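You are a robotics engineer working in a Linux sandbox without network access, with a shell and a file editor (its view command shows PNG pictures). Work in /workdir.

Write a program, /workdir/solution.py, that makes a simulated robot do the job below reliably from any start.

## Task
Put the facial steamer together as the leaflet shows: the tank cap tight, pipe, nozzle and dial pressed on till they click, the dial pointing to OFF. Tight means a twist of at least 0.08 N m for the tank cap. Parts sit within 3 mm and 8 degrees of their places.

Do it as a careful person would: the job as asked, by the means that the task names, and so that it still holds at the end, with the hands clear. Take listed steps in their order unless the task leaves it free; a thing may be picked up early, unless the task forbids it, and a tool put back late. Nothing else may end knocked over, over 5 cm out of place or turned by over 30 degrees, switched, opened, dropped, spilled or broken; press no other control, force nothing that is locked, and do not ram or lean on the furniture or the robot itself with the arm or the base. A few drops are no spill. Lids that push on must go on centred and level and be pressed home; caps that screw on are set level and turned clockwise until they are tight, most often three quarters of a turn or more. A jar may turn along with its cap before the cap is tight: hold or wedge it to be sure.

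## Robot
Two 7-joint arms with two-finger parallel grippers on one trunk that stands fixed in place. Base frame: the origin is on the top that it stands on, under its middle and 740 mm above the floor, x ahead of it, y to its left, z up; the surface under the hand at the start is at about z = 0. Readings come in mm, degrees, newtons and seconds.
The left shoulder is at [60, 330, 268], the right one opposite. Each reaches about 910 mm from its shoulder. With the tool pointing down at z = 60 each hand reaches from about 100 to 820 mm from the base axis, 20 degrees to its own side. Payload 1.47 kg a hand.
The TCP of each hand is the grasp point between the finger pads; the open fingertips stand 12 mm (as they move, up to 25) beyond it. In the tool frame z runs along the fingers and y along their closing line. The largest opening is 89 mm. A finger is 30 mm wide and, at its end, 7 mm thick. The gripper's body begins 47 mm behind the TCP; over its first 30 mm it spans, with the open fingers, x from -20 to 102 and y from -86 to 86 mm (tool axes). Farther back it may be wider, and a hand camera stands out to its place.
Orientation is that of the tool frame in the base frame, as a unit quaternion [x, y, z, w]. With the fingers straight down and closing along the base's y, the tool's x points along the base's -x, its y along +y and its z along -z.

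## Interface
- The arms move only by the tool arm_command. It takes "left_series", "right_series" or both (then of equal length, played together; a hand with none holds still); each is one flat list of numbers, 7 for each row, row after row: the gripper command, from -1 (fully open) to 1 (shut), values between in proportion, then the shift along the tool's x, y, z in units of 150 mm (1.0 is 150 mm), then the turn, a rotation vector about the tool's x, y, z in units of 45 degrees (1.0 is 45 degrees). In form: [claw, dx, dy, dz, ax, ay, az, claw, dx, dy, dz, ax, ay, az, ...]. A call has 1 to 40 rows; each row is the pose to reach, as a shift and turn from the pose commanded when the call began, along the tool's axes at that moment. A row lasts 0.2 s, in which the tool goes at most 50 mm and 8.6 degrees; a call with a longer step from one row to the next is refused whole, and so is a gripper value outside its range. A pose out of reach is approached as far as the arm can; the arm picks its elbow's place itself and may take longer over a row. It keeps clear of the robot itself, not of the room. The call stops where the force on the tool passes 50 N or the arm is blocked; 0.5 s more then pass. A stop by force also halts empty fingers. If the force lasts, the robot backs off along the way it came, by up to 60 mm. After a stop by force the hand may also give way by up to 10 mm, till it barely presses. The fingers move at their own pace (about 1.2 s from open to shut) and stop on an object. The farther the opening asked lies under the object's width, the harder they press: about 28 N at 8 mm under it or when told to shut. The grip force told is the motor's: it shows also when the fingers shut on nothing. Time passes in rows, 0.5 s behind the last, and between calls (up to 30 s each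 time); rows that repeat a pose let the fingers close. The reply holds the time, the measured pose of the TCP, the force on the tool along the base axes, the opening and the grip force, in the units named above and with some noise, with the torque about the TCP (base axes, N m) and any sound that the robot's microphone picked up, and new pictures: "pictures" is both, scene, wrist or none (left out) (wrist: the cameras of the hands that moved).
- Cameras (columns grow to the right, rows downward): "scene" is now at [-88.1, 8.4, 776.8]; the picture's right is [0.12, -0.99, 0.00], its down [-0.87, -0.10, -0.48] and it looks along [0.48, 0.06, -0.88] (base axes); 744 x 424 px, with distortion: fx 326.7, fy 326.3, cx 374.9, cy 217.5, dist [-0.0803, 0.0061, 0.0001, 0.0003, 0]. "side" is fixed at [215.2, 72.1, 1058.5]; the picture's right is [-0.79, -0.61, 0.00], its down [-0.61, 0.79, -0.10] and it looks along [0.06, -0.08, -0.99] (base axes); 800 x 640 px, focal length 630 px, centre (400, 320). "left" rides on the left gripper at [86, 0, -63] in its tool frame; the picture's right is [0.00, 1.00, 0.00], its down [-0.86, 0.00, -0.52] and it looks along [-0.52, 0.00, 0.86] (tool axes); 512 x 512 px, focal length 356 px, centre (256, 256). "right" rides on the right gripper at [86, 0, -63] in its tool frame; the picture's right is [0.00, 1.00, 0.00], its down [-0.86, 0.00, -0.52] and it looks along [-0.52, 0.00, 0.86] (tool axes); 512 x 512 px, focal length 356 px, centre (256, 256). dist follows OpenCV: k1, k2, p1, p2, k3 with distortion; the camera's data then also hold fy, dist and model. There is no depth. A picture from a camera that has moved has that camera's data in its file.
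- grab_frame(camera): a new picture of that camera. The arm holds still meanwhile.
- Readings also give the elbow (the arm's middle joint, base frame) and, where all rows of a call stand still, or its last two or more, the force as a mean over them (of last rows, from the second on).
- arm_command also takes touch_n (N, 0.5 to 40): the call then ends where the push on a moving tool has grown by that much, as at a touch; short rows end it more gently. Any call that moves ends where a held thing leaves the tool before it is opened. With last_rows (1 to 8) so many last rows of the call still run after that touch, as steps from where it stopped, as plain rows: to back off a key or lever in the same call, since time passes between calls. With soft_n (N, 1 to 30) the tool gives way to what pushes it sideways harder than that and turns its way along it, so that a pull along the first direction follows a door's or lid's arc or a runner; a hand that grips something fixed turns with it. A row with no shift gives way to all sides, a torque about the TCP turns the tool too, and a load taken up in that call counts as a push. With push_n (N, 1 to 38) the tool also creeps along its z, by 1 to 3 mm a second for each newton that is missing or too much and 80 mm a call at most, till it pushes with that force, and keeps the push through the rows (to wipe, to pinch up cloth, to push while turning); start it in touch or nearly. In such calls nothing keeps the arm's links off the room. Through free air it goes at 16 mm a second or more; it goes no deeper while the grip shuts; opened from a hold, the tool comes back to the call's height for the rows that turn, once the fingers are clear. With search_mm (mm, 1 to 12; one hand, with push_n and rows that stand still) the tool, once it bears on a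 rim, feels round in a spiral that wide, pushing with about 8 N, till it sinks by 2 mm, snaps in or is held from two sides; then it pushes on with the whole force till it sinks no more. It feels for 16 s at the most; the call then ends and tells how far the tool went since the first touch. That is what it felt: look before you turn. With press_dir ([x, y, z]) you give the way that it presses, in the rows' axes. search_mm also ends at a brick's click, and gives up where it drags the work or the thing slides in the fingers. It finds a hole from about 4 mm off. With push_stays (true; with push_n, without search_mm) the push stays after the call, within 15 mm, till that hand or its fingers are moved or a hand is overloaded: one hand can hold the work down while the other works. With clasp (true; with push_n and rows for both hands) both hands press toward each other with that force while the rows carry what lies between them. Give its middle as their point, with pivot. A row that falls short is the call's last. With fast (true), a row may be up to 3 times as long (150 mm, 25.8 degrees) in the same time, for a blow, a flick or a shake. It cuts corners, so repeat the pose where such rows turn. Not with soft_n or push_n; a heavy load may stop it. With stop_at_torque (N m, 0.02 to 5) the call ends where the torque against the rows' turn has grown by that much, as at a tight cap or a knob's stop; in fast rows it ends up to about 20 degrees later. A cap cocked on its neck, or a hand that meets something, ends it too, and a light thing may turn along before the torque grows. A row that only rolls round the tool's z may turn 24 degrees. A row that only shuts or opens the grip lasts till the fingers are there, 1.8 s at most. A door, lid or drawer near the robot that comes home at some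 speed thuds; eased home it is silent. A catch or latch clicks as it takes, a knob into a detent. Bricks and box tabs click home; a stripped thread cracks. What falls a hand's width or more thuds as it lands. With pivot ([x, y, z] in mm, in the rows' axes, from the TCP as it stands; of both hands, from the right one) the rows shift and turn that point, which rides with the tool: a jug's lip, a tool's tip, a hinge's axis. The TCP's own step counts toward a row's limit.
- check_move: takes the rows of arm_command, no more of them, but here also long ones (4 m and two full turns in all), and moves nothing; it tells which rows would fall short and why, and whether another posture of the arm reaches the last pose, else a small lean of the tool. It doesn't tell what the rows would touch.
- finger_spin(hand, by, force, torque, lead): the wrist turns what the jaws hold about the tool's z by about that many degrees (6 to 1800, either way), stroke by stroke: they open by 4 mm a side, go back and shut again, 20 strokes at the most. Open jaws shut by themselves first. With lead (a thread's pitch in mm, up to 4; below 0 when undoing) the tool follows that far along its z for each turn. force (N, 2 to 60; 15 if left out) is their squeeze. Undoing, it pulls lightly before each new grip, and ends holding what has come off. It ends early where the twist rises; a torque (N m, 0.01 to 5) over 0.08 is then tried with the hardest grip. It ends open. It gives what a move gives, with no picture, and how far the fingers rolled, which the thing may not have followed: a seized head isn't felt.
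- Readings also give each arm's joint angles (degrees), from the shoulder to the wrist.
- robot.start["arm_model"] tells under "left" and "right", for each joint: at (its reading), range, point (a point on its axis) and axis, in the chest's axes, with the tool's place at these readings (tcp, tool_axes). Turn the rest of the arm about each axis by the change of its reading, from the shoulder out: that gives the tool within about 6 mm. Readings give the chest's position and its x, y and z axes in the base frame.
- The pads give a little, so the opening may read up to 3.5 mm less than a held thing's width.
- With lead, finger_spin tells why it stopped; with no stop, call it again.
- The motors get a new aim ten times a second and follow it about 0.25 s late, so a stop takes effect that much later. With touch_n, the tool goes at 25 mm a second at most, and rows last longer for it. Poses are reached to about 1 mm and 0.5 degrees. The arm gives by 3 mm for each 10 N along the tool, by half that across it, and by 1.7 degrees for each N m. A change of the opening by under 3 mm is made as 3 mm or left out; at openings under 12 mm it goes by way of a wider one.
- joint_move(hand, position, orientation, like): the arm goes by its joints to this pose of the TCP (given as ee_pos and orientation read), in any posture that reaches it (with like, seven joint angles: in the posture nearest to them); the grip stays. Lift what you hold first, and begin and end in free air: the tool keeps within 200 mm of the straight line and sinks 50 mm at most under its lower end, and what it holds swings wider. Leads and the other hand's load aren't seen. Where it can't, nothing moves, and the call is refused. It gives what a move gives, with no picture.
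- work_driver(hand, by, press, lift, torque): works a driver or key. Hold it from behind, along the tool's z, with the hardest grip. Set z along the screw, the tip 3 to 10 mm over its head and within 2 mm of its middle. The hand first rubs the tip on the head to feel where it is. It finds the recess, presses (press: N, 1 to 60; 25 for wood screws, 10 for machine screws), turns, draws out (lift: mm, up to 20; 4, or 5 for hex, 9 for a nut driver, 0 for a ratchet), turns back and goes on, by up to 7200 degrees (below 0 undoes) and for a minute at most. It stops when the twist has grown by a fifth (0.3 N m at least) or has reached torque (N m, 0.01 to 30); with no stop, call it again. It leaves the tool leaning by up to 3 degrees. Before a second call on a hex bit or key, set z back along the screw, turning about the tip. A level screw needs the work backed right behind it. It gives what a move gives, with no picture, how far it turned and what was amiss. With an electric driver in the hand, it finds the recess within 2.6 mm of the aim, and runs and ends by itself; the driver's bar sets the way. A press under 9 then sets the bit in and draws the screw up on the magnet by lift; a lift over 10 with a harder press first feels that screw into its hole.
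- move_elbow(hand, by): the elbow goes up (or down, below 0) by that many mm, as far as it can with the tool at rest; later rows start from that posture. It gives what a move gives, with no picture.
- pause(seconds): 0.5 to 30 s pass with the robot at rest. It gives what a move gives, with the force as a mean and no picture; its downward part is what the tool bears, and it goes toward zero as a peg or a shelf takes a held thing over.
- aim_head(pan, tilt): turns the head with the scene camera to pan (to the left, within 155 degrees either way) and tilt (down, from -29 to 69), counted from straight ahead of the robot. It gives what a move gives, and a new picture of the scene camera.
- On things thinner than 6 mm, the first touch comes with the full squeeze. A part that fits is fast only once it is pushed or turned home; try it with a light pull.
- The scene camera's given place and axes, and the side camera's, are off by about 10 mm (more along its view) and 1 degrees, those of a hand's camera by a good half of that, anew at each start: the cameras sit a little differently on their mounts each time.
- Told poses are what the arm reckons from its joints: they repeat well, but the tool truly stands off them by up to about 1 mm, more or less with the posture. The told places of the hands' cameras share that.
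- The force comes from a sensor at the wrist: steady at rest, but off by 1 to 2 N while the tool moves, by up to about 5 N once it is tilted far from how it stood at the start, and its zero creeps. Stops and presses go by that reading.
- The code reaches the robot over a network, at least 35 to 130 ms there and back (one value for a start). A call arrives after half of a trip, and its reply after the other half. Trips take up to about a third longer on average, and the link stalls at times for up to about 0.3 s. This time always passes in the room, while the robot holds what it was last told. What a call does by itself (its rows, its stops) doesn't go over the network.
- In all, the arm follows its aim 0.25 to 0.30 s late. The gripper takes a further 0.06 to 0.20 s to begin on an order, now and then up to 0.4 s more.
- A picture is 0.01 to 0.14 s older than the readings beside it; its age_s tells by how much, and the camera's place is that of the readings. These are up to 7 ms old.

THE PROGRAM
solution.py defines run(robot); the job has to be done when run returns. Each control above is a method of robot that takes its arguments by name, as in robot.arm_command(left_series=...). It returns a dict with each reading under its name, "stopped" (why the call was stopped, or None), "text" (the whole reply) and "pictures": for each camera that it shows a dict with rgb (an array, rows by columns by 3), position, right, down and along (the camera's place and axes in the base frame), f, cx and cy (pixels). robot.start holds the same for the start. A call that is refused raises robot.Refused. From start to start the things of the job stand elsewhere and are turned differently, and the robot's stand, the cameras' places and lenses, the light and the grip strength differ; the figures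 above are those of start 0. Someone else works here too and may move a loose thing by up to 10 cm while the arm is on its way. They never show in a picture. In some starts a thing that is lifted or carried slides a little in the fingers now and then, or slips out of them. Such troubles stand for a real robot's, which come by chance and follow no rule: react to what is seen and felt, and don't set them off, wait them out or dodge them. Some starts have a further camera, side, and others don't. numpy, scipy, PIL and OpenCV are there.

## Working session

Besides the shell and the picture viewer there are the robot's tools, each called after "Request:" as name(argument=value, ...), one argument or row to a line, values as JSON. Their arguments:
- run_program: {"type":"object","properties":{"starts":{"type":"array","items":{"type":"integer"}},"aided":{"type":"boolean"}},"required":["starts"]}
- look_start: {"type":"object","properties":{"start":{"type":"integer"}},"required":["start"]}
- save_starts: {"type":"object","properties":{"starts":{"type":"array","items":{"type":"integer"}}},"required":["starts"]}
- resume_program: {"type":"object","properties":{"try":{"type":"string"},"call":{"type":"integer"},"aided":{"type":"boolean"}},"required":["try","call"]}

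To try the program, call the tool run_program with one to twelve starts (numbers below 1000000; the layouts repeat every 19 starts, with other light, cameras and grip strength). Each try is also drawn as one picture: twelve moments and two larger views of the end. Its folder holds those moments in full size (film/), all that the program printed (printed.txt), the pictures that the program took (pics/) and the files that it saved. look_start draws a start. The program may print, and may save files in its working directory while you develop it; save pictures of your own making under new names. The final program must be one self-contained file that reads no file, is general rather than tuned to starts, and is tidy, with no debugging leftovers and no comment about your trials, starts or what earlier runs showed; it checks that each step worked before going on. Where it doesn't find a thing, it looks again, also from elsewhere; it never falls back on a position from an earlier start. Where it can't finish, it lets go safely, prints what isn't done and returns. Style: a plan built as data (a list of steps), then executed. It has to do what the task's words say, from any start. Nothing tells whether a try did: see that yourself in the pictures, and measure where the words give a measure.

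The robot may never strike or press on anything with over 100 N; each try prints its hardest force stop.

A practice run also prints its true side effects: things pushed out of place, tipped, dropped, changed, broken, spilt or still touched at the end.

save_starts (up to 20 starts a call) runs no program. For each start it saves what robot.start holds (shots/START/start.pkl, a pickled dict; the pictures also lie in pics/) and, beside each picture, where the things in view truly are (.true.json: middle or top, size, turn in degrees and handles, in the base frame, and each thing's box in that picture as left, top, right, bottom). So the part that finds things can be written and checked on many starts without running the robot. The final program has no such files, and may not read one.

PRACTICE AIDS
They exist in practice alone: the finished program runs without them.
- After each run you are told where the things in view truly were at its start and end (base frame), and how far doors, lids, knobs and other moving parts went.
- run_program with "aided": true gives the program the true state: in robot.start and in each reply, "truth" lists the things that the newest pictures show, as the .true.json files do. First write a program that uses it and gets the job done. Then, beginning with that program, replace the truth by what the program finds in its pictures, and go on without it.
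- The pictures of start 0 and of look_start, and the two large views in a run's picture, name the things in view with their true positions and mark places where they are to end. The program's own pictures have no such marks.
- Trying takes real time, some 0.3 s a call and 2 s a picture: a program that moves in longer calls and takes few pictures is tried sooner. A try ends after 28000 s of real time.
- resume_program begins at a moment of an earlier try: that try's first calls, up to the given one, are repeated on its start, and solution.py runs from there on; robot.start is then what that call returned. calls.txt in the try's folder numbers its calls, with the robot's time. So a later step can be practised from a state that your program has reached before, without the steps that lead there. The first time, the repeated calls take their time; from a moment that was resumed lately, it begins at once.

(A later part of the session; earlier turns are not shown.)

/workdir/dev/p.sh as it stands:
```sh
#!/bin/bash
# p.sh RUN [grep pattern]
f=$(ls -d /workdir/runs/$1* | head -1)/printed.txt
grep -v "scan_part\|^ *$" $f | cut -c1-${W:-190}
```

```bash
cd /workdir && cat dev/wrap.py; ls runs | tail -30; W=220 dev/p.sh 030_start0 | awk '/== step 5/,/== step 6/' | head -150
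```

```text
# ---- DEV WRAPPER ----
import sys as _sys, pickle as _pk, time as _time, traceback as _tb
np.set_printoptions(precision=1, suppress=True, linewidth=220)
_NAMES={'steamer leaflet':LEAFLET,'steamer body':BODY,'charcoal filter':FILTER,'water tank':TANK,'tank cap':CAP,'steam pipe':PIPE,'aroma basket':BASKET,'aroma wick':WICK,'swivel nozzle':NOZZLE,'dial knob':DIAL}
_BY={t.name:t for t in _NAMES.values()}
_TRUTH={}; _LOG=[]; _FITS=[]; _STATES={}; _P=[None]
def _tpose(t):
    p=upright(t['centre'][0],t['centre'][1],t['foot_top_z'][0],t['yaw'])
    return p@pose((0,9,0)) if 'nozzle' in t['name'] else p
def _who(skip=2):
    f=_sys._getframe(skip); o=[]
    while f and f.f_code.co_name not in('run','_run'):
        n=f.f_code.co_name
        if not n.startswith(('_','<')) and n not in('play','call','carry_out','attempt') and [n]!=o[-1:]: o.append(n)
        f=f.f_back
    return '>'.join(reversed(o))
class _Proxy:
    def __init__(s,robot): s.r=robot; s.n=_RESUME[0] if _RESUME else 0; s.start=robot.start; s.Refused=robot.Refused; s.keep('start',{},robot.start); s.bench=None
    def keep(s,name,kw,rep):
        for t in rep.get('truth') or []:
            if t['name'] in _NAMES: _TRUTH[_NAMES[t['name']]]=t
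        r=dict(rep); r['pictures']={k:{**p,'rgb':cv2.imencode('.png',np.asarray(p['rgb']),[16,1])[1]} for k,p in (rep.get('pictures') or {}).items()}
        _LOG.append((s.n,name,kw,r))
    def __getattr__(s,name):
        def call(**kw):
            try: rep=getattr(s.r,name)(**kw)
            except s.Refused as e:
                print('   REFUSED',name,_who(),str(e)[:200]); _LOG.append((s.n,name,kw,None)); raise
            s.n+=1
            s.keep(name,kw,rep)
            if name=='check_move':
                if 'short' in rep['text']: print('   check',_who()[-40:],rep['text'][:130])
                elif not _STATES.get('okay'): _STATES['okay']=1; print('   check ok text:',rep['text'][:200])
                return rep
            side=next((k[:-7] for k in kw if k.endswith('_series')),kw.get('camera',kw.get('hand')))
            if side in('left','right'):
                T=pose(rep[side+'_ee_pos'],Rotation.from_quat(rep[side+'_orientation']).as_rotvec(degrees=True))
                extra=[l[:130] for l in rep['text'].split('\n') if not l.startswith(('left','right','chest','head','t:'))]
                if kw.get('pictures'): print('%d LOOK %s %s %s'%(s.n,side[0],_who(),T[:3,3]))
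                else: print('%d t%.0f %s %s %s yaw%.0f j7 %.0f F%s T%s w%.1f'%(s.n,rep['t'],side[0],_who(),T[:3,3],yaw_of(T),rep[side+'_joint angles'][6],np.array(rep.get(side+'_mean force',rep[side+'_force'])),rep[side+'_ft_torque'],rep[side+'_width']),{k:v for k,v in kw.items() if k in('push_n','search_mm')} or '',extra or '')
            else: print(s.n,name,kw)
            return rep
        return call
_refine=refine
def _err(th,p):
    if th not in _TRUTH: return ''
    t=_TRUTH[th]
    if t['tilt']>3: return 'mid err%s TILT%d/%d'%((apply(p,th.middle)-t['centre']),t['tilt'],tilt_of(p))
    g=_tpose(t); return 'err%s'%(p-g)[:3,3]+(' %.1f'%wrap(bearing(p[:,0])-bearing(g[:,0])) if th.period or th is DIAL else '')
def refine(views,model,guess,others,slack,reach=4.0):
    r=_refine(views,model,guess,others,slack,reach)
    th=next((t for t in (*_NAMES.values(),TRAY,LEAFLET) if t.model is model),BODY if model[0][0] is BODY.model[0][0] else None)
    who=_who().split('>')[-3:]
    print('      fit %s %s %.2f/%.2f e%.0f at%s moved%s %s'%(th.name if th else 'stack','>'.join(who),r.support,r.shown,r.evidence,r.pose[:3,3],(r.pose-guess)[:3,3],_err(th,r.pose)))
    _FITS.append((_P[0].n,th and th.name,who,[v.camera for v in views],guess,slack,reach,r.pose,r.support,r.shown,_TRUTH.get(th),_P[0].bench.hand.white))
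    return r
_see_held=see_held
def see_held(bench,view):
    h=bench.hand; a=h.carried(); _see_held(bench,view); b=h.carried()
    print('      held',h.load.part.name,'before',_err(h.load.part,a),'after',_err(h.load.part,b),'SLIDE %.1f'%(a-b)[2,3] if abs((a-b)[2,3])>.1 else '')
    _FITS.append((_P[0].n,h.load.part.name,['held'],[view.camera],a,None,None,b,0,0,_TRUTH.get(h.load.part),h.white))
_pick=pick
def pick(bench,part,grip,girth,rest):
    t=bench.loose[part]@grip; h=bench.hand
    print('   PICK',part.name,h.side,'polar',h.polar(t),'stretch %.0f'%h.stretch(t),'leeway %.0f'%bench.leeway(t),'tilt %.0f->%.0f'%(tilt_of(bench.loose[part]),tilt_of(rest)),'purchase',purchase(part,grip),'cpu %.0f'%_time.process_time())
    return _pick(bench,part,grip,girth,rest)
_solve=solve_mount
def solve_mount(shots,mount):
    m,b,s=_solve(shots,mount); d=inverse(mount)@m
    print('   MOUNT',d[:3,3],turn_of(d).round(2).tolist(),'support %.2f'%s,'body err',(b-_tpose(_TRUTH[BODY]))[:2,3] if BODY in _TRUTH else b[:2,3])
    return m,b,s
_mark=read_mark
def read_mark(view,dial):
    m=_mark(view,dial)
    print('      mark',m if m is None else 'dial yaw %.1f'%bearing(m[:,0]),'true',_TRUTH.get(DIAL,{}).get('yaw'))
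    return m
def _plain(v):
    if isinstance(v,Thing): return ('thing',v.name)
    if isinstance(v,Hand): return ('hand',v.side)
    if isinstance(v,Box): return ('box',[v.low.tolist(),v.high.tolist()])
    if isinstance(v,Load): return ('load',[_plain(x) for x in vars(v).values()])
    if isinstance(v,np.ndarray): return ('array',v.tolist())
    if isinstance(v,dict): return ('dict',[(_plain(k),_plain(x)) for k,x in v.items()])
    if isinstance(v,(list,set)): return (type(v).__name__,[_plain(x) for x in v])
    return ('raw',v.item() if isinstance(v,np.generic) else v)
def _unplain(v,b):
    k,x=v
    return {'thing':lambda:_BY[x],'hand':lambda:b.hands[x=='right'],'array':lambda:np.array(x),'dict':lambda:{_unplain(p,b):_unplain(q,b) for p,q in x},'list':lambda:[_unplain(p,b) for p in x],'set':lambda:{_unplain(p,b) for p in x},'raw':lambda:x,'box':lambda:Box(*x),'load':lambda:Load(*[_unplain(p,b) for p in x])}[k]()
def _state(b): return [{k:_plain(v) for k,v in vars(o).items() if k not in('robot','hands')} for o in (b,*b.hands)]
def _restore(b,st):
    for o,d in zip((b,*b.hands),st):
        for k,v in d.items(): setattr(o,k,_unplain(v,b))
_init=Bench.__init__
def _init2(b,robot):
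    _init(b,robot); robot.bench=b
    if _RESUME: _restore(b,_RESUME[3])
Bench.__init__=_init2
def _traced(i,j,f):
    def _g(bench,part):
        _STATES[i,j,_P[0].n]=_state(bench)
        print('== step %d.%d %s %s (call %d, cpu %.0f)'%(i,j,f.__name__,part.name,_P[0].n,_time.process_time()))
        if _TRUTH.get(part): print('      truth',_TRUTH[part]['centre'],_TRUTH[part]['yaw'],_TRUTH[part]['tilt'],_TRUTH[part]['foot_top_z'])
        return f(bench,part)
    return _g
PLAN[:]=[Step(s.aim,s.part,tuple(_traced(i,j,f) for j,f in enumerate(s.actions) if not _RESUME or (i,j)>=_RESUME[1:3])) for i,s in enumerate(PLAN) if (not _RESUME or i>=_RESUME[1]) and i<=_UNTIL]
_run=run
def run(robot):
    _P[0]=p=_Proxy(robot)
    try:
        if _HOOK: _HOOK(p)
        else: _run(p)
    except Exception: print(_tb.format_exc()[-1500:])
    finally:
        _pk.dump((_LOG,_FITS),open('log.pkl','wb')); _pk.dump(_STATES,open('states.pkl','wb'))
        print('END calls',p.n,'cpu %.0f'%_time.process_time())
        if _PAD: print(' '*2600)
        if _PAD: print('TROUBLES',_TROUBLES)
_TROUBLES=[]
def _tinit(self,*a):
    Exception.__init__(self,*a); _TROUBLES.append((_P[0].n,a[0])); print('!! TROUBLE',a[0])
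Trouble.__init__=_tinit
021_start4
021_start5
021_start6
021_start9
022_start11
023_start11
023_start12
023_start15
023_start18
023_start7
023_start8
024_start0
024_start11
025_start0
025_start11
025_start14
025_start2
026_start0
027_start0
028_start1
028_start10
028_start11
028_start15
028_start4
028_start9
029_start11
030_start0
030_start1
030_start10
030_start11
== step 5.0 set_on cap (call 119, cpu 52)
      truth [275.0, 192.0, 13.0] -90.0 0 [4.0, 21.0]
   PICK cap left polar [-32.7 255.7  34.1 122.7   0.    0.    0. ] stretch 180 leeway 79 tilt 0->0 purchase 10 cpu 52
122 t222 l set_on>take>pick>come_over>fly>rise>move [311.4  58.9 206.3] yaw-227 j7 -8 F[ 0.  -0.2  0.5] T[0.03, 0.0, 0.01] w49.3  
123 t227 l set_on>take>pick>come_over>fly>move [275.4 191.6 206.5] yaw-90 j7 98 F[ 0.  -0.4  0.5] T[0.06, 0.0, 0.01] w49.3  
124 LOOK l set_on>take>pick>come_over>look [275.2 191.5 206.2]
      fit dial track_round>track>fit_part 0.91/1.00 e25 at[344.8 196.6   4. ] moved[-0.2 -0.1  0. ] err[-0.2 -0.4  0. ] -0.3
      mark dial yaw -148.8 true -150.0
      fit cap track_round>track>fit_part 0.85/1.00 e34 at[274.7 191.8   4. ] moved[-0.4  0.1  0. ] err[-0.3 -0.2  0. ]
125 t234 l set_on>take>pick>come_over>lower>feel [275.3 191.9  63.6] yaw-90 j7 96 F[-0.1 -0.2  0.7] T[0.04, -0.01, 0.01] w49.3  
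126 LOOK l set_on>take>pick>come_over>look [275.3 191.9  63.8]
      fit dial track_round>track>fit_part 0.80/1.00 e39 at[345.1 196.7   4. ] moved[0.3 0.1 0. ] err[ 0.1 -0.3  0. ] 1.2
      mark dial yaw -148.7 true -150.0
      fit cap track_round>track>fit_part 0.89/1.00 e63 at[275.1 191.5   4. ] moved[ 0.4 -0.3  0. ] err[ 0.1 -0.5  0. ]
127 t237 l set_on>take>pick>lower>feel [275.  191.5  34.3] yaw-90 j7 97 F[0.  0.  0.7] T[0.02, 0.0, 0.02] w49.3  
128 t239 l set_on>take>pick>set_opening [274.9 191.5  34.4] yaw-90 j7 97 F[0.1 0.  0.8] T[0.03, 0.0, 0.02] w36.0  
129 t240 l set_on>take>pick>feel [275.4 191.6  49.7] yaw-90 j7 96 F[ 0.  -0.1  0.5] T[0.02, -0.01, 0.0] w36.0  
131 t242 l set_on>bring>fly>rise>move [275.9 191.7 206.5] yaw-90 j7 98 F[-0.1 -0.2  0.8] T[0.03, -0.01, 0.01] w36.0  
132 t244 l set_on>bring>fly>move [310.   58.  206.1] yaw-108 j7 99 F[0.  0.  0.7] T[0.01, 0.0, 0.01] w36.0  
133 LOOK l set_on>bring>look [310.   58.  206.1]
      fit body set_on>bring>see_body 0.81/0.85 e136 at[298.7  12.9   0.1] moved[0.  0.  0.1] err[-0.3 -0.1  0.1] 0.5
134 t246 l set_on>bring>lower>move [311.   58.1 205.8] yaw-108 j7 100 F[-0.1 -0.2  0.7] T[0.04, -0.02, 0.01] w36.0  
135 t247 l set_on>bring>lower>feel [311.   58.9 187. ] yaw-108 j7 99 F[-0.1  0.   0.8] T[0.01, -0.03, 0.01] w36.0  
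136 LOOK l set_on>bring>look [311.2  58.7 187.4]
      held cap before err[ 0.2 -0.3 -0. ] after err[ 0.2 -0.3 -0. ] 
      fit body set_on>bring>see_body 0.84/0.79 e129 at[298.7  13.2   0.1] moved[0.1 0.2 0.1] err[-0.3  0.2  0.1] 0.5
      fit stack set_on>bring>see_seat 0.77/0.69 e42 at[298.5  13.1   0.1] moved[-0.2 -0.1  0. ] 
137 t249 l set_on>bring>move [311.   58.9 182.4] yaw-108 j7 99 F[-0.2  0.   0.7] T[0.01, -0.02, 0.01] w36.0  
138 t252 l set_on>insert>feel [310.8  58.8 166.7] yaw-108 j7 100 F[-0.1  0.1  1. ] T[0.03, -0.02, 0.02] w36.0  ["stopped in row 13 (left hand): the force on the tool changed by as much as was asked; the commanded pose no
139 t254 l set_on>insert>push [312.6  57.6 167.8] yaw-108 j7 100 F[-0.7  0.6  5.5] T[0.0, 0.15, 0.02] w36.0 {'push_n': 6} 
140 t256 l set_on>insert>push [310.4  58.7 162. ] yaw-108 j7 100 F[ 1.6 -1.4  7.8] T[-0.01, -0.08, 0.03] w35.5 {'push_n': 8.0} 
142 t260 l set_on>turn_stroke>twist_clockwise [310.8  58.8 160.3] yaw7 j7 -129 F[ 3.3 -0.8  7.5] T[-0.04, -0.16, 0.02] w35.5 {'push_n': 8.0} 
143 t262 l set_on>leave>let_go>set_opening [310.6  58.7 160.4] yaw7 j7 -129 F[ 0.1 -0.1  0.9] T[0.03, -0.01, 0.0] w44.8  
144 t263 l set_on>leave>move [310.7  58.5 188.6] yaw7 j7 -129 F[-0.3  0.   0.6] T[0.01, -0.05, 0.0] w44.8  
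== step 5.1 screw_down cap (call 144, cpu 53)
      truth [312.0, 59.0, 143.0] 15.0 0 [134.0, 151.0]
== step 5.2 tighten cap (call 144, cpu 53)
      truth [312.0, 59.0, 143.0] 15.0 0 [134.0, 151.0]
145 LOOK l tighten>regrip_cap>look [310.6  58.5 188.4]
      fit body tighten>regrip_cap>see_body 0.75/1.00 e173 at[299.5  12.7  -0.1] moved[ 0.8 -0.4 -0.1] err[-0.5 -0.3 -0.1] -0.1
147 t269 l tighten>regrip_cap>lower>move [311.4  58.5 188.3] yaw-194 j7 21 F[-0.1 -0.1  0.7] T[0.03, -0.02, 0.01] w48.8  
148 t271 l tighten>regrip_cap>lower>move [312.9  58.3 188.4] yaw-138 j7 73 F[-0.4  0.2  0.5] T[-0.02, -0.05, 0.01] w48.8  
149 t273 l tighten>regrip_cap>lower>feel [312.8  58.3 160. ] yaw-138 j7 74 F[-0.3  0.2  0.7] T[-0.01, -0.04, 0.01] w48.8  
150 t274 l tighten>regrip_cap>set_opening [312.8  58.3 159.9] yaw-138 j7 74 F[-0.3  0.2  0.8] T[-0.01, -0.05, 0.01] w36.0  
151 t276 l tighten>regrip_cap>push [313.2  57.8 159.9] yaw-138 j7 74 F[-2.1  2.1  7.9] T[0.06, 0.01, 0.02] w36.0 {'push_n': 8.0} 
152 t278 l tighten [312.9  56.8 159.9] yaw-138 j7 75 F[-1.5  1.9  8.3] T[0.04, 0.1, 0.01] w36.0 {'push_n': 8.0} 
153 t279 l tighten [312.9  55.  160.5] yaw-138 j7 77 F[-1.7  2.4  8.4] T[0.05, 0.09, 0.0] w36.0 {'push_n': 8.0} 
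154 t281 l tighten [312.4  53.5 160.7] yaw-138 j7 78 F[-1.1  2.6  8.2] T[0.12, 0.1, 0.01] w36.0 {'push_n': 8.0} 
155 t282 l tighten [311.3  51.3 160.9] yaw-138 j7 80 F[-0.6  2.8  8.2] T[0.11, 0.07, 0.02] w36.0 {'push_n': 8.0} 
156 t284 l tighten [311.2  49.5 161.4] yaw-138 j7 81 F[-0.6  3.3  8.7] T[0.16, 0.07, -0.01] w36.0 {'push_n': 8.0} 
157 t285 l tighten [310.6  48.8 161.4] yaw-138 j7 83 F[-0.5  6.   8.9] T[0.14, 0.01, 0.02] w36.0 {'push_n': 8.0} 
158 t286 l tighten [310.9  48.1 161.1] yaw-138 j7 84 F[ 0.5  9.1 10.1] T[0.09, 0.01, 0.02] w36.0 {'push_n': 8.0} 
159 t288 l tighten>twist_clockwise [311.  48. 161.] yaw-146 j7 76 F[1.5 8.9 8.6] T[0.03, -0.08, -0.01] w36.0 {'push_n': 8.0} 
160 t289 l tighten>twist_clockwise [311.2  47.9 160.9] yaw-156 j7 68 F[1.5 9.  8.6] T[0.04, -0.27, -0.04] w36.0 {'push_n': 8.0} 
161 t291 l tighten>twist_clockwise [311.   47.7 160.7] yaw-165 j7 59 F[1.9 9.1 8.8] T[-0.05, -0.17, -0.03] w36.0 {'push_n': 8.0} 
162 t292 l tighten>twist_clockwise [311.3  47.7 160.7] yaw-174 j7 50 F[1.2 7.  9. ] T[0.05, -0.13, -0.02] w36.0 {'push_n': 8.0} 
163 t294 l tighten>twist_clockwise [310.8  47.9 160.7] yaw-183 j7 42 F[1.2 7.1 8.9] T[0.01, -0.03, 0.0] w36.0 {'push_n': 8.0} 
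164 t295 l tighten>twist_clockwise [311.1  47.8 160.6] yaw-192 j7 34 F[0.2 6.8 8.8] T[0.03, -0.09, -0.02] w36.0 {'push_n': 8.0} 
165 t296 l tighten>twist_clockwise [311.   47.7 160.5] yaw-201 j7 25 F[0.4 7.1 8.8] T[0.02, 0.02, 0.01] w36.0 {'push_n': 8.0} 
166 t298 l tighten>twist_clockwise [311.   47.6 160.4] yaw-210 j7 17 F[0.5 7.3 8.7] T[-0.2, 0.07, -0.01] w36.0 {'push_n': 8.0} 
167 t299 l tighten>twist_clockwise [311.   47.4 160.3] yaw-219 j7 8 F[0.1 7.2 9.6] T[0.01, 0.02, 0.0] w36.0 {'push_n': 8.0} 
168 t301 l tighten>twist_clockwise [310.9  47.1 160.3] yaw-228 j7 -0 F[0.7 6.8 8.9] T[0.01, 0.07, 0.02] w36.0 {'push_n': 8.0} 
169 t302 l tighten>twist_clockwise [310.8  47.  160.2] yaw-237 j7 -9 F[0.8 7.1 8.7] T[-0.04, 0.1, 0.0] w36.0 {'push_n': 8.0} 
170 t304 l tighten>twist_clockwise [310.6  47.1 160.1] yaw-246 j7 -18 F[0.9 4.5 7.9] T[0.03, 0.0, 0.0] w36.0 {'push_n': 8.0} 
171 t305 l tighten>twist_clockwise [310.6  47.  160. ] yaw-255 j7 -26 F[0.2 5.4 9. ] T[0.08, -0.02, 0.01] w36.0 {'push_n': 8.0} 
172 t306 l tighten>twist_clockwise [310.4  46.8 159.9] yaw-264 j7 -35 F[0.8 5.  9.2] T[0.14, -0.07, 0.0] w36.0 {'push_n': 8.0} 
173 t308 l tighten>twist_clockwise [310.4  46.8 159.8] yaw87 j7 -44 F[1.2 3.9 7.4] T[0.08, -0.05, 0.02] w36.0 {'push_n': 8.0} 
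174 t309 l tighten>twist_clockwise [310.4  46.6 159.4] yaw78 j7 -52 F[0.7 4.4 8.3] T[0.09, -0.03, 0.0] w36.0 {'push_n': 8.0} 
175 t310 l tighten>twist_clockwise [310.4  46.6 159.4] yaw69 j7 -61 F[0.9 4.5 8.4] T[0.07, -0.08, 0.02] w36.0 {'push_n': 8.0} 
176 t312 l tighten>twist_clockwise [310.6  46.6 159.3] yaw60 j7 -70 F[1.  3.8 7.8] T[0.09, -0.1, 0.0] w36.0 {'push_n': 8.0} 
177 t313 l tighten>twist_clockwise [310.5  46.3 159.1] yaw51 j7 -79 F[1.1 4.8 8.8] T[0.12, -0.11, 0.02] w36.0 {'push_n': 8.0} 
178 t315 l tighten [313.5  58.5 157.9] yaw51 j7 -89 F[-0.1 -1.   2.7] T[-0.04, -0.06, 0.0] w36.0  
179 t316 l tighten>leave>let_go>set_opening [312.4  58.4 156.6] yaw51 j7 -89 F[-0.1 -0.2  1.1] T[0.0, -0.01, 0.01] w44.8  
180 t317 l tighten>leave>move [311.   58.2 184.7] yaw51 j7 -89 F[ 0.  -0.1  0.7] T[0.03, 0.01, 0.01] w44.8  
!! TROUBLE the cap is not yet tight
Trying to screw the cap tight: the cap is not yet tight.
181 t318 l back_off>rise>move [311.2  58.4 209.2] yaw51 j7 -90 F[-0.3  0.   0.6] T[0.02, -0.03, 0.01] w44.8  
182 pause {'seconds': 3}
== step 5.0 set_on cap (call 182, cpu 54)
      truth [312.0, 59.0, 141.0] -155.0 0 [133.0, 150.0]
== step 5.1 screw_down cap (call 182, cpu 54)
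      truth [312.0, 59.0, 141.0] -155.0 0 [133.0, 150.0]
== step 5.2 tighten cap (call 182, cpu 54)
      truth [312.0, 59.0, 141.0] -155.0 0 [133.0, 150.0]
183 LOOK l tighten>regrip_cap>look [311.3  58.4 209.1]
      fit body tighten>regrip_cap>see_body 0.74/0.95 e171 at[299.1  13.    0. ] moved[-0.4  0.3  0. ] err[-0.9 -0.   0. ] -0.1
185 t328 l tighten>regrip_cap>lower>move [311.8  58.6 210.3] yaw-154 j7 53 F[-0.4 -0.1  0.5] T[0.04, -0.07, 0.0] w49.3  
186 t329 l tighten>regrip_cap>lower>move [311.8  58.6 209.5] yaw-138 j7 67 F[0.  0.  0.5] T[0.02, -0.01, 0.01] w48.8  
187 t331 l tighten>regrip_cap>lower>feel [312.1  58.4 160.5] yaw-138 j7 67 F[0.1 0.2 0.8] T[0.0, 0.02, 0.01] w48.8  
188 t333 l tighten>regrip_cap>set_opening [312.2  58.4 160.5] yaw-138 j7 67 F[0.1 0.3 0.8] T[-0.01, 0.02, 0.01] w35.5  
189 t335 l tighten>regrip_cap>push [312.9  57.9 160.5] yaw-138 j7 67 F[-1.3  1.1  7.7] T[0.03, 0.06, 0.01] w35.5 {'push_n': 8.0} 
190 t337 l tighten [312.9  56.1 160.9] yaw-138 j7 69 F[-0.9  2.2  8.3] T[0.05, 0.03, 0.02] w35.5 {'push_n': 8.0} 
191 t338 l tighten [312.1  54.8 161.2] yaw-138 j7 70 F[-0.9  2.3  8.7] T[0.03, 0.08, 0.01] w35.5 {'push_n': 8.0} 
192 t340 l tighten [311.5  53.1 161.7] yaw-138 j7 71 F[0.1 2.2 7.9] T[0.08, -0.07, 0.02] w35.5 {'push_n': 8.0} 
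193 t341 l tighten [311.7  51.2 161.8] yaw-138 j7 72 F[-0.5  2.8  8.7] T[0.17, 0.04, -0.01] w35.5 {'push_n': 8.0} 
194 t342 l tighten [310.7  49.6 161.8] yaw-138 j7 73 F[-0.6  2.7  8.9] T[0.12, 0.12, 0.02] w35.5 {'push_n': 8.0} 
195 t344 l tighten [310.3  47.4 162.4] yaw-138 j7 75 F[-0.2  2.7  8.3] T[0.15, 0.0, 0.01] w35.5 {'push_n': 8.0} 
196 t345 l tighten [309.9  46.8 162.4] yaw-138 j7 76 F[1.1 5.3 8.3] T[0.12, -0.02, 0.01] w35.5 {'push_n': 8.0} 
197 t347 l tighten [310.  46. 162.] yaw-138 j7 77 F[0.6 8.9 9.6] T[0.16, -0.06, -0.03] w35.5 {'push_n': 8.0} 
198 t348 l tighten>twist_clockwise [310.3  45.6 162. ] yaw-147 j7 70 F[1.5 8.3 8.9] T[0.15, -0.08, -0.02] w35.5 {'push_n': 8.0} 
199 t349 l tighten>twist_clockwise [310.2  45.4 162.2] yaw-155 j7 62 F[2.4 6.2 8.2] T[0.18, -0.12, -0.03] w35.5 {'push_n': 8.0} 
200 t351 l tighten>twist_clockwise [310.4  45.2 162.2] yaw-164 j7 55 F[2.6 7.2 8.6] T[0.09, -0.13, 0.0] w35.5 {'push_n': 8.0} 
201 t352 l tighten>twist_clockwise [310.5  44.9 162.1] yaw-173 j7 47 F[2.9 7.4 9.1] T[0.12, -0.18, -0.04] w35.5 {'push_n': 8.0} 
202 t354 l tighten>twist_clockwise [310.8  44.7 162. ] yaw-183 j7 39 F[2.5 8.  9.4] T[-0.05, -0.1, -0.03] w35.5 {'push_n': 8.0} 
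203 t355 l tighten>twist_clockwise [310.7  44.6 161.9] yaw-192 j7 31 F[2.4 5.4 8.7] T[0.08, -0.14, 0.0] w35.5 {'push_n': 8.0} 
204 t356 l tighten>twist_clockwise [310.7  44.3 161.9] yaw-201 j7 23 F[2.3 5.8 9.1] T[-0.05, -0.14, -0.04] w35.5 {'push_n': 8.0} 
205 t358 l tighten>twist_clockwise [310.8  44.2 161.8] yaw-210 j7 15 F[2.7 6.2 8.2] T[-0.22, -0.06, 0.03] w35.5 {'push_n': 8.0} 
206 t359 l tighten>twist_clockwise [310.7  44.3 161.7] yaw-219 j7 6 F[2.2 6.7 9.3] T[-0.18, 0.12, 0.04] w35.5 {'push_n': 8.0} 
207 t361 l tighten>twist_clockwise [310.5  44.3 161.5] yaw-228 j7 -2 F[2.8 6.5 8.8] T[-0.19, 0.11, 0.04] w35.5 {'push_n': 8.0} 
208 t362 l tighten>twist_clockwise [310.3  44.4 161.3] yaw-237 j7 -11 F[1.6 5.9 8.3] T[-0.13, 0.12, 0.05] w35.5 {'push_n': 8.0} 
209 t364 l tighten>twist_clockwise [310.4  44.3 161.2] yaw-246 j7 -19 F[0.9 6.1 9.2] T[-0.07, 0.15, 0.04] w35.5 {'push_n': 8.0} 
210 t365 l tighten>twist_clockwise [310.2  44.4 161.1] yaw-255 j7 -28 F[1.6 5.3 8. ] T[-0.08, 0.07, 0.02] w35.5 {'push_n': 8.0} 
211 t366 l tighten>twist_clockwise [310.   44.5 161. ] yaw-264 j7 -36 F[1.3 5.2 7.8] T[0.08, 0.05, 0.03] w35.5 {'push_n': 8.0} 
212 t368 l tighten>twist_clockwise [309.9  44.5 160.9] yaw87 j7 -44 F[1.3 5.7 8.7] T[0.13, 0.03, 0.02] w35.5 {'push_n': 8.0} 
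213 t369 l tighten>twist_clockwise [310.   44.4 160.8] yaw78 j7 -53 F[0.7 5.  8.9] T[0.18, 0.0, 0.03] w35.5 {'push_n': 8.0} 
214 t371 l tighten>twist_clockwise [310.   44.4 160.8] yaw69 j7 -62 F[0.6 5.4 8.9] T[0.13, 0.04, 0.03] w35.5 {'push_n': 8.0} 
215 t372 l tighten>twist_clockwise [310.   44.3 160.8] yaw60 j7 -70 F[0.8 5.8 8.8] T[0.09, 0.03, 0.03] w35.5 {'push_n': 8.0} 
216 t373 l tighten>twist_clockwise [309.9  44.4 160.7] yaw51 j7 -79 F[0.9 5.6 8.8] T[0.14, 0.1, 0.04] w35.5 {'push_n': 8.0} 
217 t375 l tighten [312.3  58.  159. ] yaw51 j7 -91 F[ 0.1 -0.8  2.6] T[-0.06, -0.15, 0.0] w35.5  
218 t376 l tighten>leave>let_go>set_opening [312.5  59.1 157.9] yaw51 j7 -92 F[-0.1 -0.2  0.7] T[0.03, -0.03, 0.0] w44.5  
219 t377 l tighten>leave>move [312.6  59.6 187. ] yaw51 j7 -92 F[-0.3  0.1  0.1] T[0.02, -0.04, 0.0] w44.5  
!! TROUBLE the cap is not yet tight
Trying to screw the cap tight: the cap is not yet tight.
220 t378 l back_off>rise>move [312.4  60.2 208.9] yaw51 j7 -93 F[-0.3  0.2  0.2] T[0.0, -0.04, 0.01] w44.5  
221 pause {'seconds': 3}
== step 5.0 set_on cap (call 221, cpu 54)
      truth [312.0, 58.0, 140.0] 35.0 0 [131.0, 148.0]
== step 5.1 screw_down cap (call 221, cpu 54)
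      truth [312.0, 58.0, 140.0] 35.0 0 [131.0, 148.0]
== step 5.2 tighten cap (call 221, cpu 54)
      truth [312.0, 58.0, 140.0] 35.0 0 [131.0, 148.0]
222 LOOK l tighten>regrip_cap>look [312.4  60.2 208.7]
      fit body tighten>regrip_cap>see_body 0.80/0.94 e196 at[299.2  12.3   0.1] moved[ 0.1 -0.7  0.1] err[-0.8  0.3  0.1] -0.0
224 t388 l tighten>regrip_cap>lower>move [312.6  58.1 208.8] yaw-154 j7 48 F[-0.3  0.2  0.3] T[-0.01, -0.05, 0.01] w49.3  
225 t389 l tighten>regrip_cap>lower>move [312.4  57.6 208.8] yaw-138 j7 62 F[-0.3  0.   0.2] T[0.03, -0.05, 0.01] w49.3  
226 t391 l tighten>regrip_cap>lower>feel [312.4  57.9 160.3] yaw-138 j7 61 F[-0.1  0.4  0.5] T[-0.04, -0.02, 0.01] w49.3  
227 t393 l tighten>regrip_cap>set_opening [312.4  57.9 160.3] yaw-138 j7 61 F[-0.1  0.6  0.5] T[-0.04, -0.02, 0.0] w35.5  
228 t395 l tighten>regrip_cap>push [312.9  57.5 160.3] yaw-138 j7 61 F[-1.8  2.6  7.9] T[0.04, 0.05, -0.01] w35.5 {'push_n': 8.0} 
229 t396 l tighten [312.7  56.  160.8] yaw-138 j7 62 F[-0.9  2.3  8.3] T[0.02, -0.04, 0.0] w35.5 {'push_n': 8.0} 
230 t398 l tighten [312.7  54.2 160.8] yaw-138 j7 63 F[-0.5  2.5  8.7] T[0.06, 0.0, -0.01] w35.5 {'push_n': 8.0} 
231 t399 l tighten [312.   52.5 161.3] yaw-138 j7 64 F[-0.4  2.5  8.5] T[0.04, -0.01, -0.01] w35.5 {'push_n': 8.0} 
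232 t401 l tighten [311.7  50.5 161.6] yaw-138 j7 66 F[0.2 2.7 8.6] T[0.03, -0.06, 0.0] w35.5 {'push_n': 8.0} 
233 t402 l tighten [311.2  48.7 162. ] yaw-138 j7 66 F[0.1 2.8 8.6] T[0.08, 0.01, 0.01] w35.5 {'push_n': 8.0} 
234 t404 l tighten [310.   46.8 162.3] yaw-138 j7 67 F[-0.1  3.2  8.6] T[0.12, -0.01, 0.0] w35.5 {'push_n': 8.0} 
235 t405 l tighten [309.8  45.7 162.3] yaw-138 j7 68 F[-0.3  4.4  8.5] T[0.1, 0.01, -0.01] w35.5 {'push_n': 8.0} 
236 t407 l tighten [310.   44.8 162.4] yaw-137 j7 69 F[0.3 7.1 9.1] T[0.1, -0.04, -0.02] w35.5 {'push_n': 8.0} 
237 t408 l tighten>twist_clockwise [310.5  44.4 162.3] yaw-146 j7 62 F[0.9 6.4 9.1] T[0.08, -0.04, 0.02] w35.5 {'push_n': 8.0} 
238 t410 l tighten>twist_clockwise [310.5  44.4 162. ] yaw-155 j7 55 F[2.6 7.  9.8] T[0.08, -0.15, 0.0] w35.5 {'push_n': 8.0} 
239 t411 l tighten>twist_clockwise [310.6  44.2 161.8] yaw-164 j7 48 F[2.6 6.8 9.5] T[0.04, -0.1, 0.01] w35.5 {'push_n': 8.0} 
240 t412 l tighten>twist_clockwise [310.5  44.2 161.7] yaw-173 j7 40 F[2.9 4.8 7.9] T[0.06, -0.14, 0.0] w35.5 {'push_n': 8.0} 
```

```bash
cd /workdir && ls -d runs/030*; grep -v "scan_part\|^ *$" runs/030_start1/printed.txt | cut -c1-230 | awk '/== step 6/,/== step 7/' | grep -v "fit \|check " | head -120
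```

```text
runs/030_start0
runs/030_start1
runs/030_start10
runs/030_start11
== step 6.0 set_on pipe (call 204, cpu 47)
      truth [253.0, -594.0, 54.0] -84.0 0 [4.0, 104.0]
   PICK pipe right polar [-53.9 326.9 115.9  68.9   0.    0.    0. ] stretch 268 leeway 93 tilt 0->0 purchase 0 cpu 48
207 t365 r set_on>take>pick>come_over>fly>rise>move [ 255.8 -138.4  209.9] yaw-67 j7 -66 F[0.  0.7 0. ] T[-0.11, 0.02, -0.01] w42.8  
208 t370 r set_on>take>pick>come_over>fly>move [ 253.9 -594.2  212.4] yaw-165 j7 -47 F[-0.1  0.6 -0.1] T[-0.11, 0.01, -0.01] w42.8  
209 LOOK r set_on>take>pick>come_over>look [ 252.8 -593.8  212.5]
210 t375 r set_on>take>pick>come_over>lower>feel [ 253.4 -593.9  146.9] yaw-165 j7 -47 F[0.  0.5 0.3] T[-0.1, 0.0, 0.0] w42.8  
211 LOOK r set_on>take>pick>come_over>look [ 253.4 -593.8  147.1]
212 t377 r set_on>take>pick>lower>move [ 252.3 -593.7  147.1] yaw-165 j7 -48 F[0.  0.5 0.1] T[-0.11, 0.02, -0.01] w42.8  
213 t379 r set_on>take>pick>lower>feel [ 251.9 -593.7  115.4] yaw-165 j7 -48 F[-0.1  0.6  0.2] T[-0.11, -0.01, -0.02] w42.8  
214 t381 r set_on>take>pick>set_opening [ 251.9 -593.7  115.4] yaw-165 j7 -48 F[-0.   0.5  0.3] T[-0.1, -0.02, -0.01] w29.5  
215 t382 r set_on>take>pick>feel [ 252.4 -593.4  130.8] yaw-165 j7 -48 F[0.  0.7 0.2] T[-0.11, 0.0, 0.0] w20.0  ['stopped in row 3 (right hand): the held thing left the tool; the commanded pose is now the measured one']
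!! TROUBLE the pipe left the fingers
Trying to click the pipe into its socket: the pipe left the fingers.
216 t383 r back_off>rise>move [ 252.  -593.3  210.1] yaw-165 j7 -48 F[0.  0.7 0.1] T[-0.11, 0.0, 0.0] w20.0  
217 pause {'seconds': 3}
== step 6.0 set_on pipe (call 217, cpu 49)
      truth [252.0, -593.0, 54.0] -88.0 0 [4.0, 104.0]
219 t390 r set_on>take>hunt>overlook>fly>move [ 318.1 -683.2  294.3] yaw-234 j7 5 F[-0.1  0.5  0.2] T[-0.09, 0.0, 0.0] w70.5  
220 LOOK r set_on>take>hunt>overlook>look [ 318.  -682.9  294.3]
222 t404 r set_on>take>hunt>study>overlook>fly>move [ 246.3 -599.2  210.3] yaw46 j7 89 F[0.  0.4 0.5] T[-0.09, 0.02, 0.01] w70.0  
223 t407 r set_on>take>hunt>study>overlook>lower>feel [ 245.7 -599.   163.4] yaw46 j7 89 F[-0.1  0.6  0.2] T[-0.1, 0.01, 0.01] w70.0  
224 LOOK r set_on>take>hunt>study>overlook>look [ 246.  -599.2  163.8]
226 t409 r set_on>take>hunt>study>overlook>fly>rise>move [ 246.1 -599.3  210.2] yaw46 j7 89 F[-0.1  0.4 -0.1] T[-0.09, -0.01, 0.0] w70.5  
227 t412 r set_on>take>hunt>study>overlook>fly>move [ 257.5 -600.   209.9] yaw-234 j7 17 F[-0.2  0.5  0.2] T[-0.09, -0.02, -0.01] w70.5  
228 t415 r set_on>take>hunt>study>overlook>lower>feel [ 257.5 -600.2  164.1] yaw-234 j7 17 F[0.1 0.7 0.1] T[-0.13, 0.01, -0.01] w70.0  
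229 LOOK r set_on>take>hunt>study>overlook>look [ 257.6 -600.2  164.5]
231 t417 r set_on>take>hunt>study>overlook>fly>rise>move [ 257.3 -599.8  210.5] yaw-234 j7 17 F[-0.1  0.5  0. ] T[-0.09, 0.0, 0.01] w70.5  
232 t420 r set_on>take>hunt>study>overlook>fly>move [ 260.  -588.4  210. ] yaw-154 j7 -51 F[-0.1  0.7  0.1] T[-0.14, 0.0, -0.01] w70.5  
233 t423 r set_on>take>hunt>study>overlook>lower>feel [ 260.2 -588.5  164.1] yaw-154 j7 -50 F[-0.2  0.6  0.4] T[-0.12, -0.01, 0.01] w70.0  
234 LOOK r set_on>take>hunt>study>overlook>look [ 260.3 -588.3  164. ]
   PICK pipe right polar [-53.8 325.5 116.1  -6.2  -0.   -0.   -0. ] stretch 267 leeway 99 tilt 0->0 purchase 0 cpu 63
237 t427 r set_on>take>pick>come_over>fly>rise>move [ 260.  -588.2  209.9] yaw-154 j7 -50 F[0.  0.7 0.1] T[-0.13, 0.0, 0.0] w43.2  
238 t430 r set_on>take>pick>come_over>fly>move [ 252.4 -592.5  210.2] yaw-240 j7 23 F[0.  0.7 0.1] T[-0.12, 0.01, 0.0] w43.2  
239 LOOK r set_on>take>pick>come_over>look [ 252.4 -592.5  210.3]
240 t434 r set_on>take>pick>come_over>lower>feel [ 252.5 -592.9  146.7] yaw-240 j7 22 F[0.  0.6 0.3] T[-0.12, 0.02, -0.01] w43.2  
241 LOOK r set_on>take>pick>come_over>look [ 252.6 -593.   147. ]
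242 t437 r set_on>take>pick>lower>feel [ 252.  -592.6  116.4] yaw-240 j7 22 F[-0.3  0.4  0.4] T[-0.07, -0.03, 0.0] w43.2  
243 t439 r set_on>take>pick>set_opening [ 252.  -592.6  116.4] yaw-240 j7 22 F[-0.3  0.5  0.3] T[-0.06, -0.02, -0.01] w30.0  
244 t440 r set_on>take>pick>feel [ 252.9 -592.7  131.3] yaw-240 j7 22 F[ 0.   0.7 -0.2] T[-0.11, 0.01, -0.01] w24.8  
!! TROUBLE the pipe left the fingers
Trying to click the pipe into its socket: the pipe left the fingers.
245 t441 r back_off>rise>move [ 252.8 -592.6  133.3] yaw-240 j7 22 F[-0.1  0.6  0.1] T[-0.1, 0.0, 0.0] w20.0  ['stopped in row 1 (right hand): the held thing left the tool; the commanded pose is now the measured one']
!! TROUBLE the right hand was stopped on its way
Trying to back off: the right hand was stopped on its way.
== step 6.0 set_on pipe (call 245, cpu 63)
      truth [253.0, -593.0, 54.0] -87.0 0 [4.0, 104.0]
247 t442 r set_on>take>hunt>overlook>fly>rise>move [ 252.8 -592.   210.2] yaw-240 j7 23 F[-0.2  0.5  0. ] T[-0.09, -0.02, -0.01] w70.0  
248 t444 r set_on>take>hunt>overlook>fly>move [ 319.2 -681.9  294.9] yaw-234 j7 6 F[-0.1  0.6  0.1] T[-0.11, 0.01, -0.01] w70.0  
249 LOOK r set_on>take>hunt>overlook>look [ 319.  -681.7  294.8]
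251 t460 r set_on>take>hunt>study>overlook>fly>move [ 246.2 -599.9  210.1] yaw46 j7 90 F[0.2 0.4 0.2] T[-0.08, 0.03, -0.01] w70.0  
252 t461 r set_on>take>hunt>study>overlook>lower>move [ 246.7 -598.9  209.9] yaw46 j7 90 F[0.1 0.5 0.1] T[-0.09, 0.03, 0.0] w70.0  
253 t463 r set_on>take>hunt>study>overlook>lower>feel [ 246.9 -599.3  163.3] yaw46 j7 90 F[0.  0.5 0.1] T[-0.1, 0.02, 0.0] w70.0  
254 LOOK r set_on>take>hunt>study>overlook>look [ 247.1 -599.3  164.2]
256 t466 r set_on>take>hunt>study>overlook>fly>rise>move [ 247.1 -599.2  210.3] yaw46 j7 90 F[0.  0.4 0. ] T[-0.08, 0.02, -0.01] w70.0  
257 t468 r set_on>take>hunt>study>overlook>fly>move [ 259.1 -600.7  209.6] yaw-234 j7 19 F[ 0.   0.2 -0.1] T[-0.06, 0.02, -0.01] w70.0  
258 t470 r set_on>take>hunt>study>overlook>lower>move [ 259.  -600.6  209.5] yaw-234 j7 19 F[0.1 0.4 0.2] T[-0.08, 0.03, -0.01] w70.0  
259 t472 r set_on>take>hunt>study>overlook>lower>feel [ 258.6 -599.6  164. ] yaw-234 j7 19 F[-0.1  0.4  0.3] T[-0.08, 0.01, 0.0] w70.0  
260 LOOK r set_on>take>hunt>study>overlook>look [ 258.8 -599.8  164.5]
262 t474 r set_on>take>hunt>study>overlook>fly>rise>move [ 258.8 -599.3  210.5] yaw-234 j7 19 F[0.2 0.2 0.1] T[-0.06, 0.04, -0.01] w70.0  
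263 t477 r set_on>take>hunt>study>overlook>fly>move [ 261.2 -588.6  209.9] yaw-154 j7 -48 F[0.  0.3 0.3] T[-0.06, 0.03, -0.01] w70.0  
264 t480 r set_on>take>hunt>study>overlook>lower>feel [ 261.7 -588.7  163.5] yaw-154 j7 -48 F[0.  0.4 0.2] T[-0.06, 0.02, -0.01] w70.0  
265 LOOK r set_on>take>hunt>study>overlook>look [ 261.7 -588.8  163.7]
   PICK pipe right polar [-53.6 326.1 116.   -6.4  -0.   -0.   -0. ] stretch 268 leeway 99 tilt 0->0 purchase 0 cpu 78
268 t484 r set_on>take>pick>come_over>fly>rise>move [ 261.4 -588.7  210.3] yaw-154 j7 -48 F[ 0.1  0.6 -0.2] T[-0.11, 0.04, -0.01] w42.8  
269 t487 r set_on>take>pick>come_over>fly>move [ 253.1 -593.   210.1] yaw-240 j7 25 F[0.1 0.6 0. ] T[-0.1, 0.02, -0.01] w42.8  
270 LOOK r set_on>take>pick>come_over>look [ 253.2 -593.   210.3]
271 t492 r set_on>take>pick>come_over>lower>feel [ 253.6 -593.1  147. ] yaw-240 j7 25 F[0.  0.6 0.3] T[-0.11, 0.01, -0.01] w42.8  
272 LOOK r set_on>take>pick>come_over>look [ 253.6 -593.1  147.1]
273 t495 r set_on>take>pick>lower>feel [ 253.7 -593.2  115.7] yaw-240 j7 24 F[0.1 0.3 0.2] T[-0.06, 0.02, -0.01] w42.8  
274 t496 r set_on>take>pick>set_opening [ 253.4 -592.9  116.6] yaw-240 j7 24 F[-0.1  0.4  0.3] T[-0.05, -0.02, -0.02] w30.0  
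275 t498 r set_on>take>pick>feel [ 253.2 -592.6  131.6] yaw-240 j7 24 F[ 0.1  0.4 -0.4] T[-0.06, 0.01, 0.0] w30.0  
277 t499 r set_on>bring>fly>rise>move [ 253.  -591.9  288.4] yaw-240 j7 25 F[ 0.1  0.3 -0.2] T[-0.05, 0.03, -0.02] w30.0  
278 t503 r set_on>bring>fly>move [ 223.3 -217.6  288.1] yaw-142 j7 -4 F[ 0.   0.3 -0.3] T[-0.06, 0.02, -0.02] w29.5  
279 LOOK r set_on>bring>look [ 223.6 -217.8  288.1]
280 t505 r set_on>bring>lower>move [ 223.6 -217.8  288.1] yaw-142 j7 -4 F[ 0.   0.4 -0.2] T[-0.08, 0.03, -0.01] w29.5  
281 t509 r set_on>bring>lower>feel [ 224.  -217.3  188.6] yaw-142 j7 -4 F[ 0.2  0.4 -0.4] T[-0.07, 0.06, -0.02] w29.5  
282 LOOK r set_on>bring>look [ 224.  -217.3  188.3]
      held pipe before err[ 0.1 -0.2 -0.2] after err[ 0.1 -0.2 -0.2] 
283 t511 r set_on>bring>move [ 224.1 -217.2  183.5] yaw-142 j7 -4 F[ 0.3  0.2 -0.2] T[-0.05, 0.06, 0.0] w29.5  
284 t516 r set_on>insert>feel [ 224.1 -217.1  159. ] yaw-142 j7 -4 F[0.  0.4 0.3] T[-0.09, 0.04, -0.01] w29.5  ["stopped in row 19 (right hand): the force on the tool changed by as much as was asked; the commanded pose now lies on
285 t518 r set_on>insert>push [ 224.6 -216.9  158.9] yaw-142 j7 -4 F[-0.7  0.2  5.1] T[-0.07, 0.13, 0.0] w29.5 {'push_n': 6} 
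286 t520 r set_on>insert>push [ 224.3 -216.7  158.9] yaw-142 j7 -4 F[-0.1  0.6  7.9] T[-0.11, 0.11, -0.01] w29.5 {'push_n': 8.0} 
287 t521 r set_on>leave>let_go>set_opening [ 224.2 -216.8  158.9] yaw-142 j7 -4 F[0.2 0.4 0.2] T[-0.07, 0.05, -0.01] w38.8  
288 t522 r set_on>leave>move [ 223.4 -217.2  188.5] yaw-142 j7 -4 F[ 0.   0.6 -0.1] T[-0.11, 0.01, -0.01] w38.8  
== step 6.1 press_home pipe (call 288, cpu 79)
      truth [224.0, -217.0, 96.0] 15.0 0 [46.0, 146.0]
289 LOOK r press_home>look [ 223.4 -217.2  188.4]
291 t525 r press_home>set_opening [ 223.7 -217.5  189.4] yaw-142 j7 -4 F[ 0.2  0.5 -0.2] T[-0.11, 0.07, -0.02] w13.5  
292 t526 r press_home>lower>move [ 224.1 -217.2  189.2] yaw-142 j7 -4 F[0.4 0.5 0.1] T[-0.08, 0.07, 0.0] w13.5  
293 t527 r press_home>lower>feel [ 223.9 -217.   181.5] yaw-142 j7 -4 F[0.1 0.2 0.4] T[-0.04, 0.03, 0.0] w13.5  
294 t530 r press_home>feel [ 224.  -216.7  171.7] yaw-142 j7 -4 F[0.1 0.5 0.4] T[-0.09, 0.05, 0.0] w13.5  ["stopped in row 9 (right hand): the force on the tool changed by as much as was asked; the commanded pose now lies on the r
295 t532 r press_home>push [ 224.1 -216.5  171.6] yaw-142 j7 -4 F[-0.7  0.2  5.5] T[-0.07, 0.15, 0.0] w14.0 {'push_n': 6} 
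296 t534 r press_home>push [ 223.8 -216.9  171.5] yaw-142 j7 -4 F[-0.8  0.3 12.6] T[-0.05, 0.15, -0.02] w14.0 {'push_n': 13} 
297 t536 r press_home>push [ 223.9 -216.9  171.4] yaw-142 j7 -4 F[-1.5  0.5 20.4] T[-0.11, 0.19, 0.0] w14.0 {'push_n': 20} 
298 t538 r press_home>push [ 223.1 -217.2  171.3] yaw-142 j7 -4 F[-0.7  0.1 25.7] T[-0.11, 0.18, 0.0] w14.0 {'push_n': 26} 
299 t540 r press_home>push [ 223.2 -217.3  170.4] yaw-142 j7 -4 F[-0.6  0.3 31.2] T[-0.21, 0.2, -0.02] w14.5 {'push_n': 32} ['heard: snap']
300 t541 r press_home>move [ 223.1 -217.7  187.3] yaw-142 j7 -4 F[0.2 0.4 0. ] T[-0.09, 0.05, -0.01] w13.5  
301 t542 r press_home>move [ 223.5 -216.7  190.6] yaw-142 j7 -4 F[0.1 0.1 0. ] T[-0.03, 0.04, -0.01] w13.5  
== step 7.0 set_on basket (call 301, cpu 80)
```

```bash
cd /workdir && grep -H "left the\|no longer\|slip" runs/*/printed.txt | cut -c1-260 | head -40; grep -H "SLIDE" runs/*/printed.txt | cut -c1-200 | head
```

```text
runs/019_start3/printed.txt:365 t548 r bring>fly>move [267.2 -12.8 249.2] yaw-183 j7 49 F[ 0.4 -0.1  0.9] T[0.01, 0.05, 0.01] w30.4  ['heard: thud', 'stopped in row 9 (right hand): the held thing left the tool; the commanded pose is now the measured one']
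runs/019_start3/printed.txt:    raise Trouble(f"the {name} left the fingers")
runs/019_start3/printed.txt:<run_path>.Trouble: the nozzle left the fingers
runs/021_start16/printed.txt:223 t347 r take>feel [ 308.  -337.5  131.7] yaw-180 j7 5 F[0.3 0.3 1.4] T[0.0, 0.05, -0.01] w19.6  ['stopped in row 3 (right hand): the held thing left the tool; the commanded pose is now the measured one']
runs/021_start16/printed.txt:!! TROUBLE the pipe left the fingers
runs/021_start16/printed.txt:Trying to click the pipe into its socket: the pipe left the fingers.
runs/021_start16/printed.txt:TROUBLES [(223, 'the pipe left the fingers')]
runs/023_start15/printed.txt:99 t179 l move [283.3 371.5 234.9] yaw-165 j7 0 F[ 0.1 -0.1  0. ] T[0.01, 0.02, 0.0] w41.5  ['stopped in row 5 (left hand): the held thing left the tool; the commanded pose is now the measured one']
runs/023_start15/printed.txt:!! TROUBLE the tank left the fingers
runs/023_start15/printed.txt:TROUBLES [(99, 'the tank left the fingers'), (136, 'the fingers met something beside the dial')]
runs/030_start1/printed.txt:215 t382 r set_on>take>pick>feel [ 252.4 -593.4  130.8] yaw-165 j7 -48 F[0.  0.7 0.2] T[-0.11, 0.0, 0.0] w20.0  ['stopped in row 3 (right hand): the held thing left the tool; the commanded pose is now the measured one']
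runs/030_start1/printed.txt:!! TROUBLE the pipe left the fingers
runs/030_start1/printed.txt:Trying to click the pipe into its socket: the pipe left the fingers.
runs/030_start1/printed.txt:!! TROUBLE the pipe left the fingers
runs/030_start1/printed.txt:Trying to click the pipe into its socket: the pipe left the fingers.
runs/030_start1/printed.txt:245 t441 r back_off>rise>move [ 252.8 -592.6  133.3] yaw-240 j7 22 F[-0.1  0.6  0.1] T[-0.1, 0.0, 0.0] w20.0  ['stopped in row 1 (right hand): the held thing left the tool; the commanded pose is now the measured one']
runs/030_start1/printed.txt:TROUBLES [(215, 'the pipe left the fingers'), (244, 'the pipe left the fingers'), (245, 'the right hand was stopped on its way')]
```

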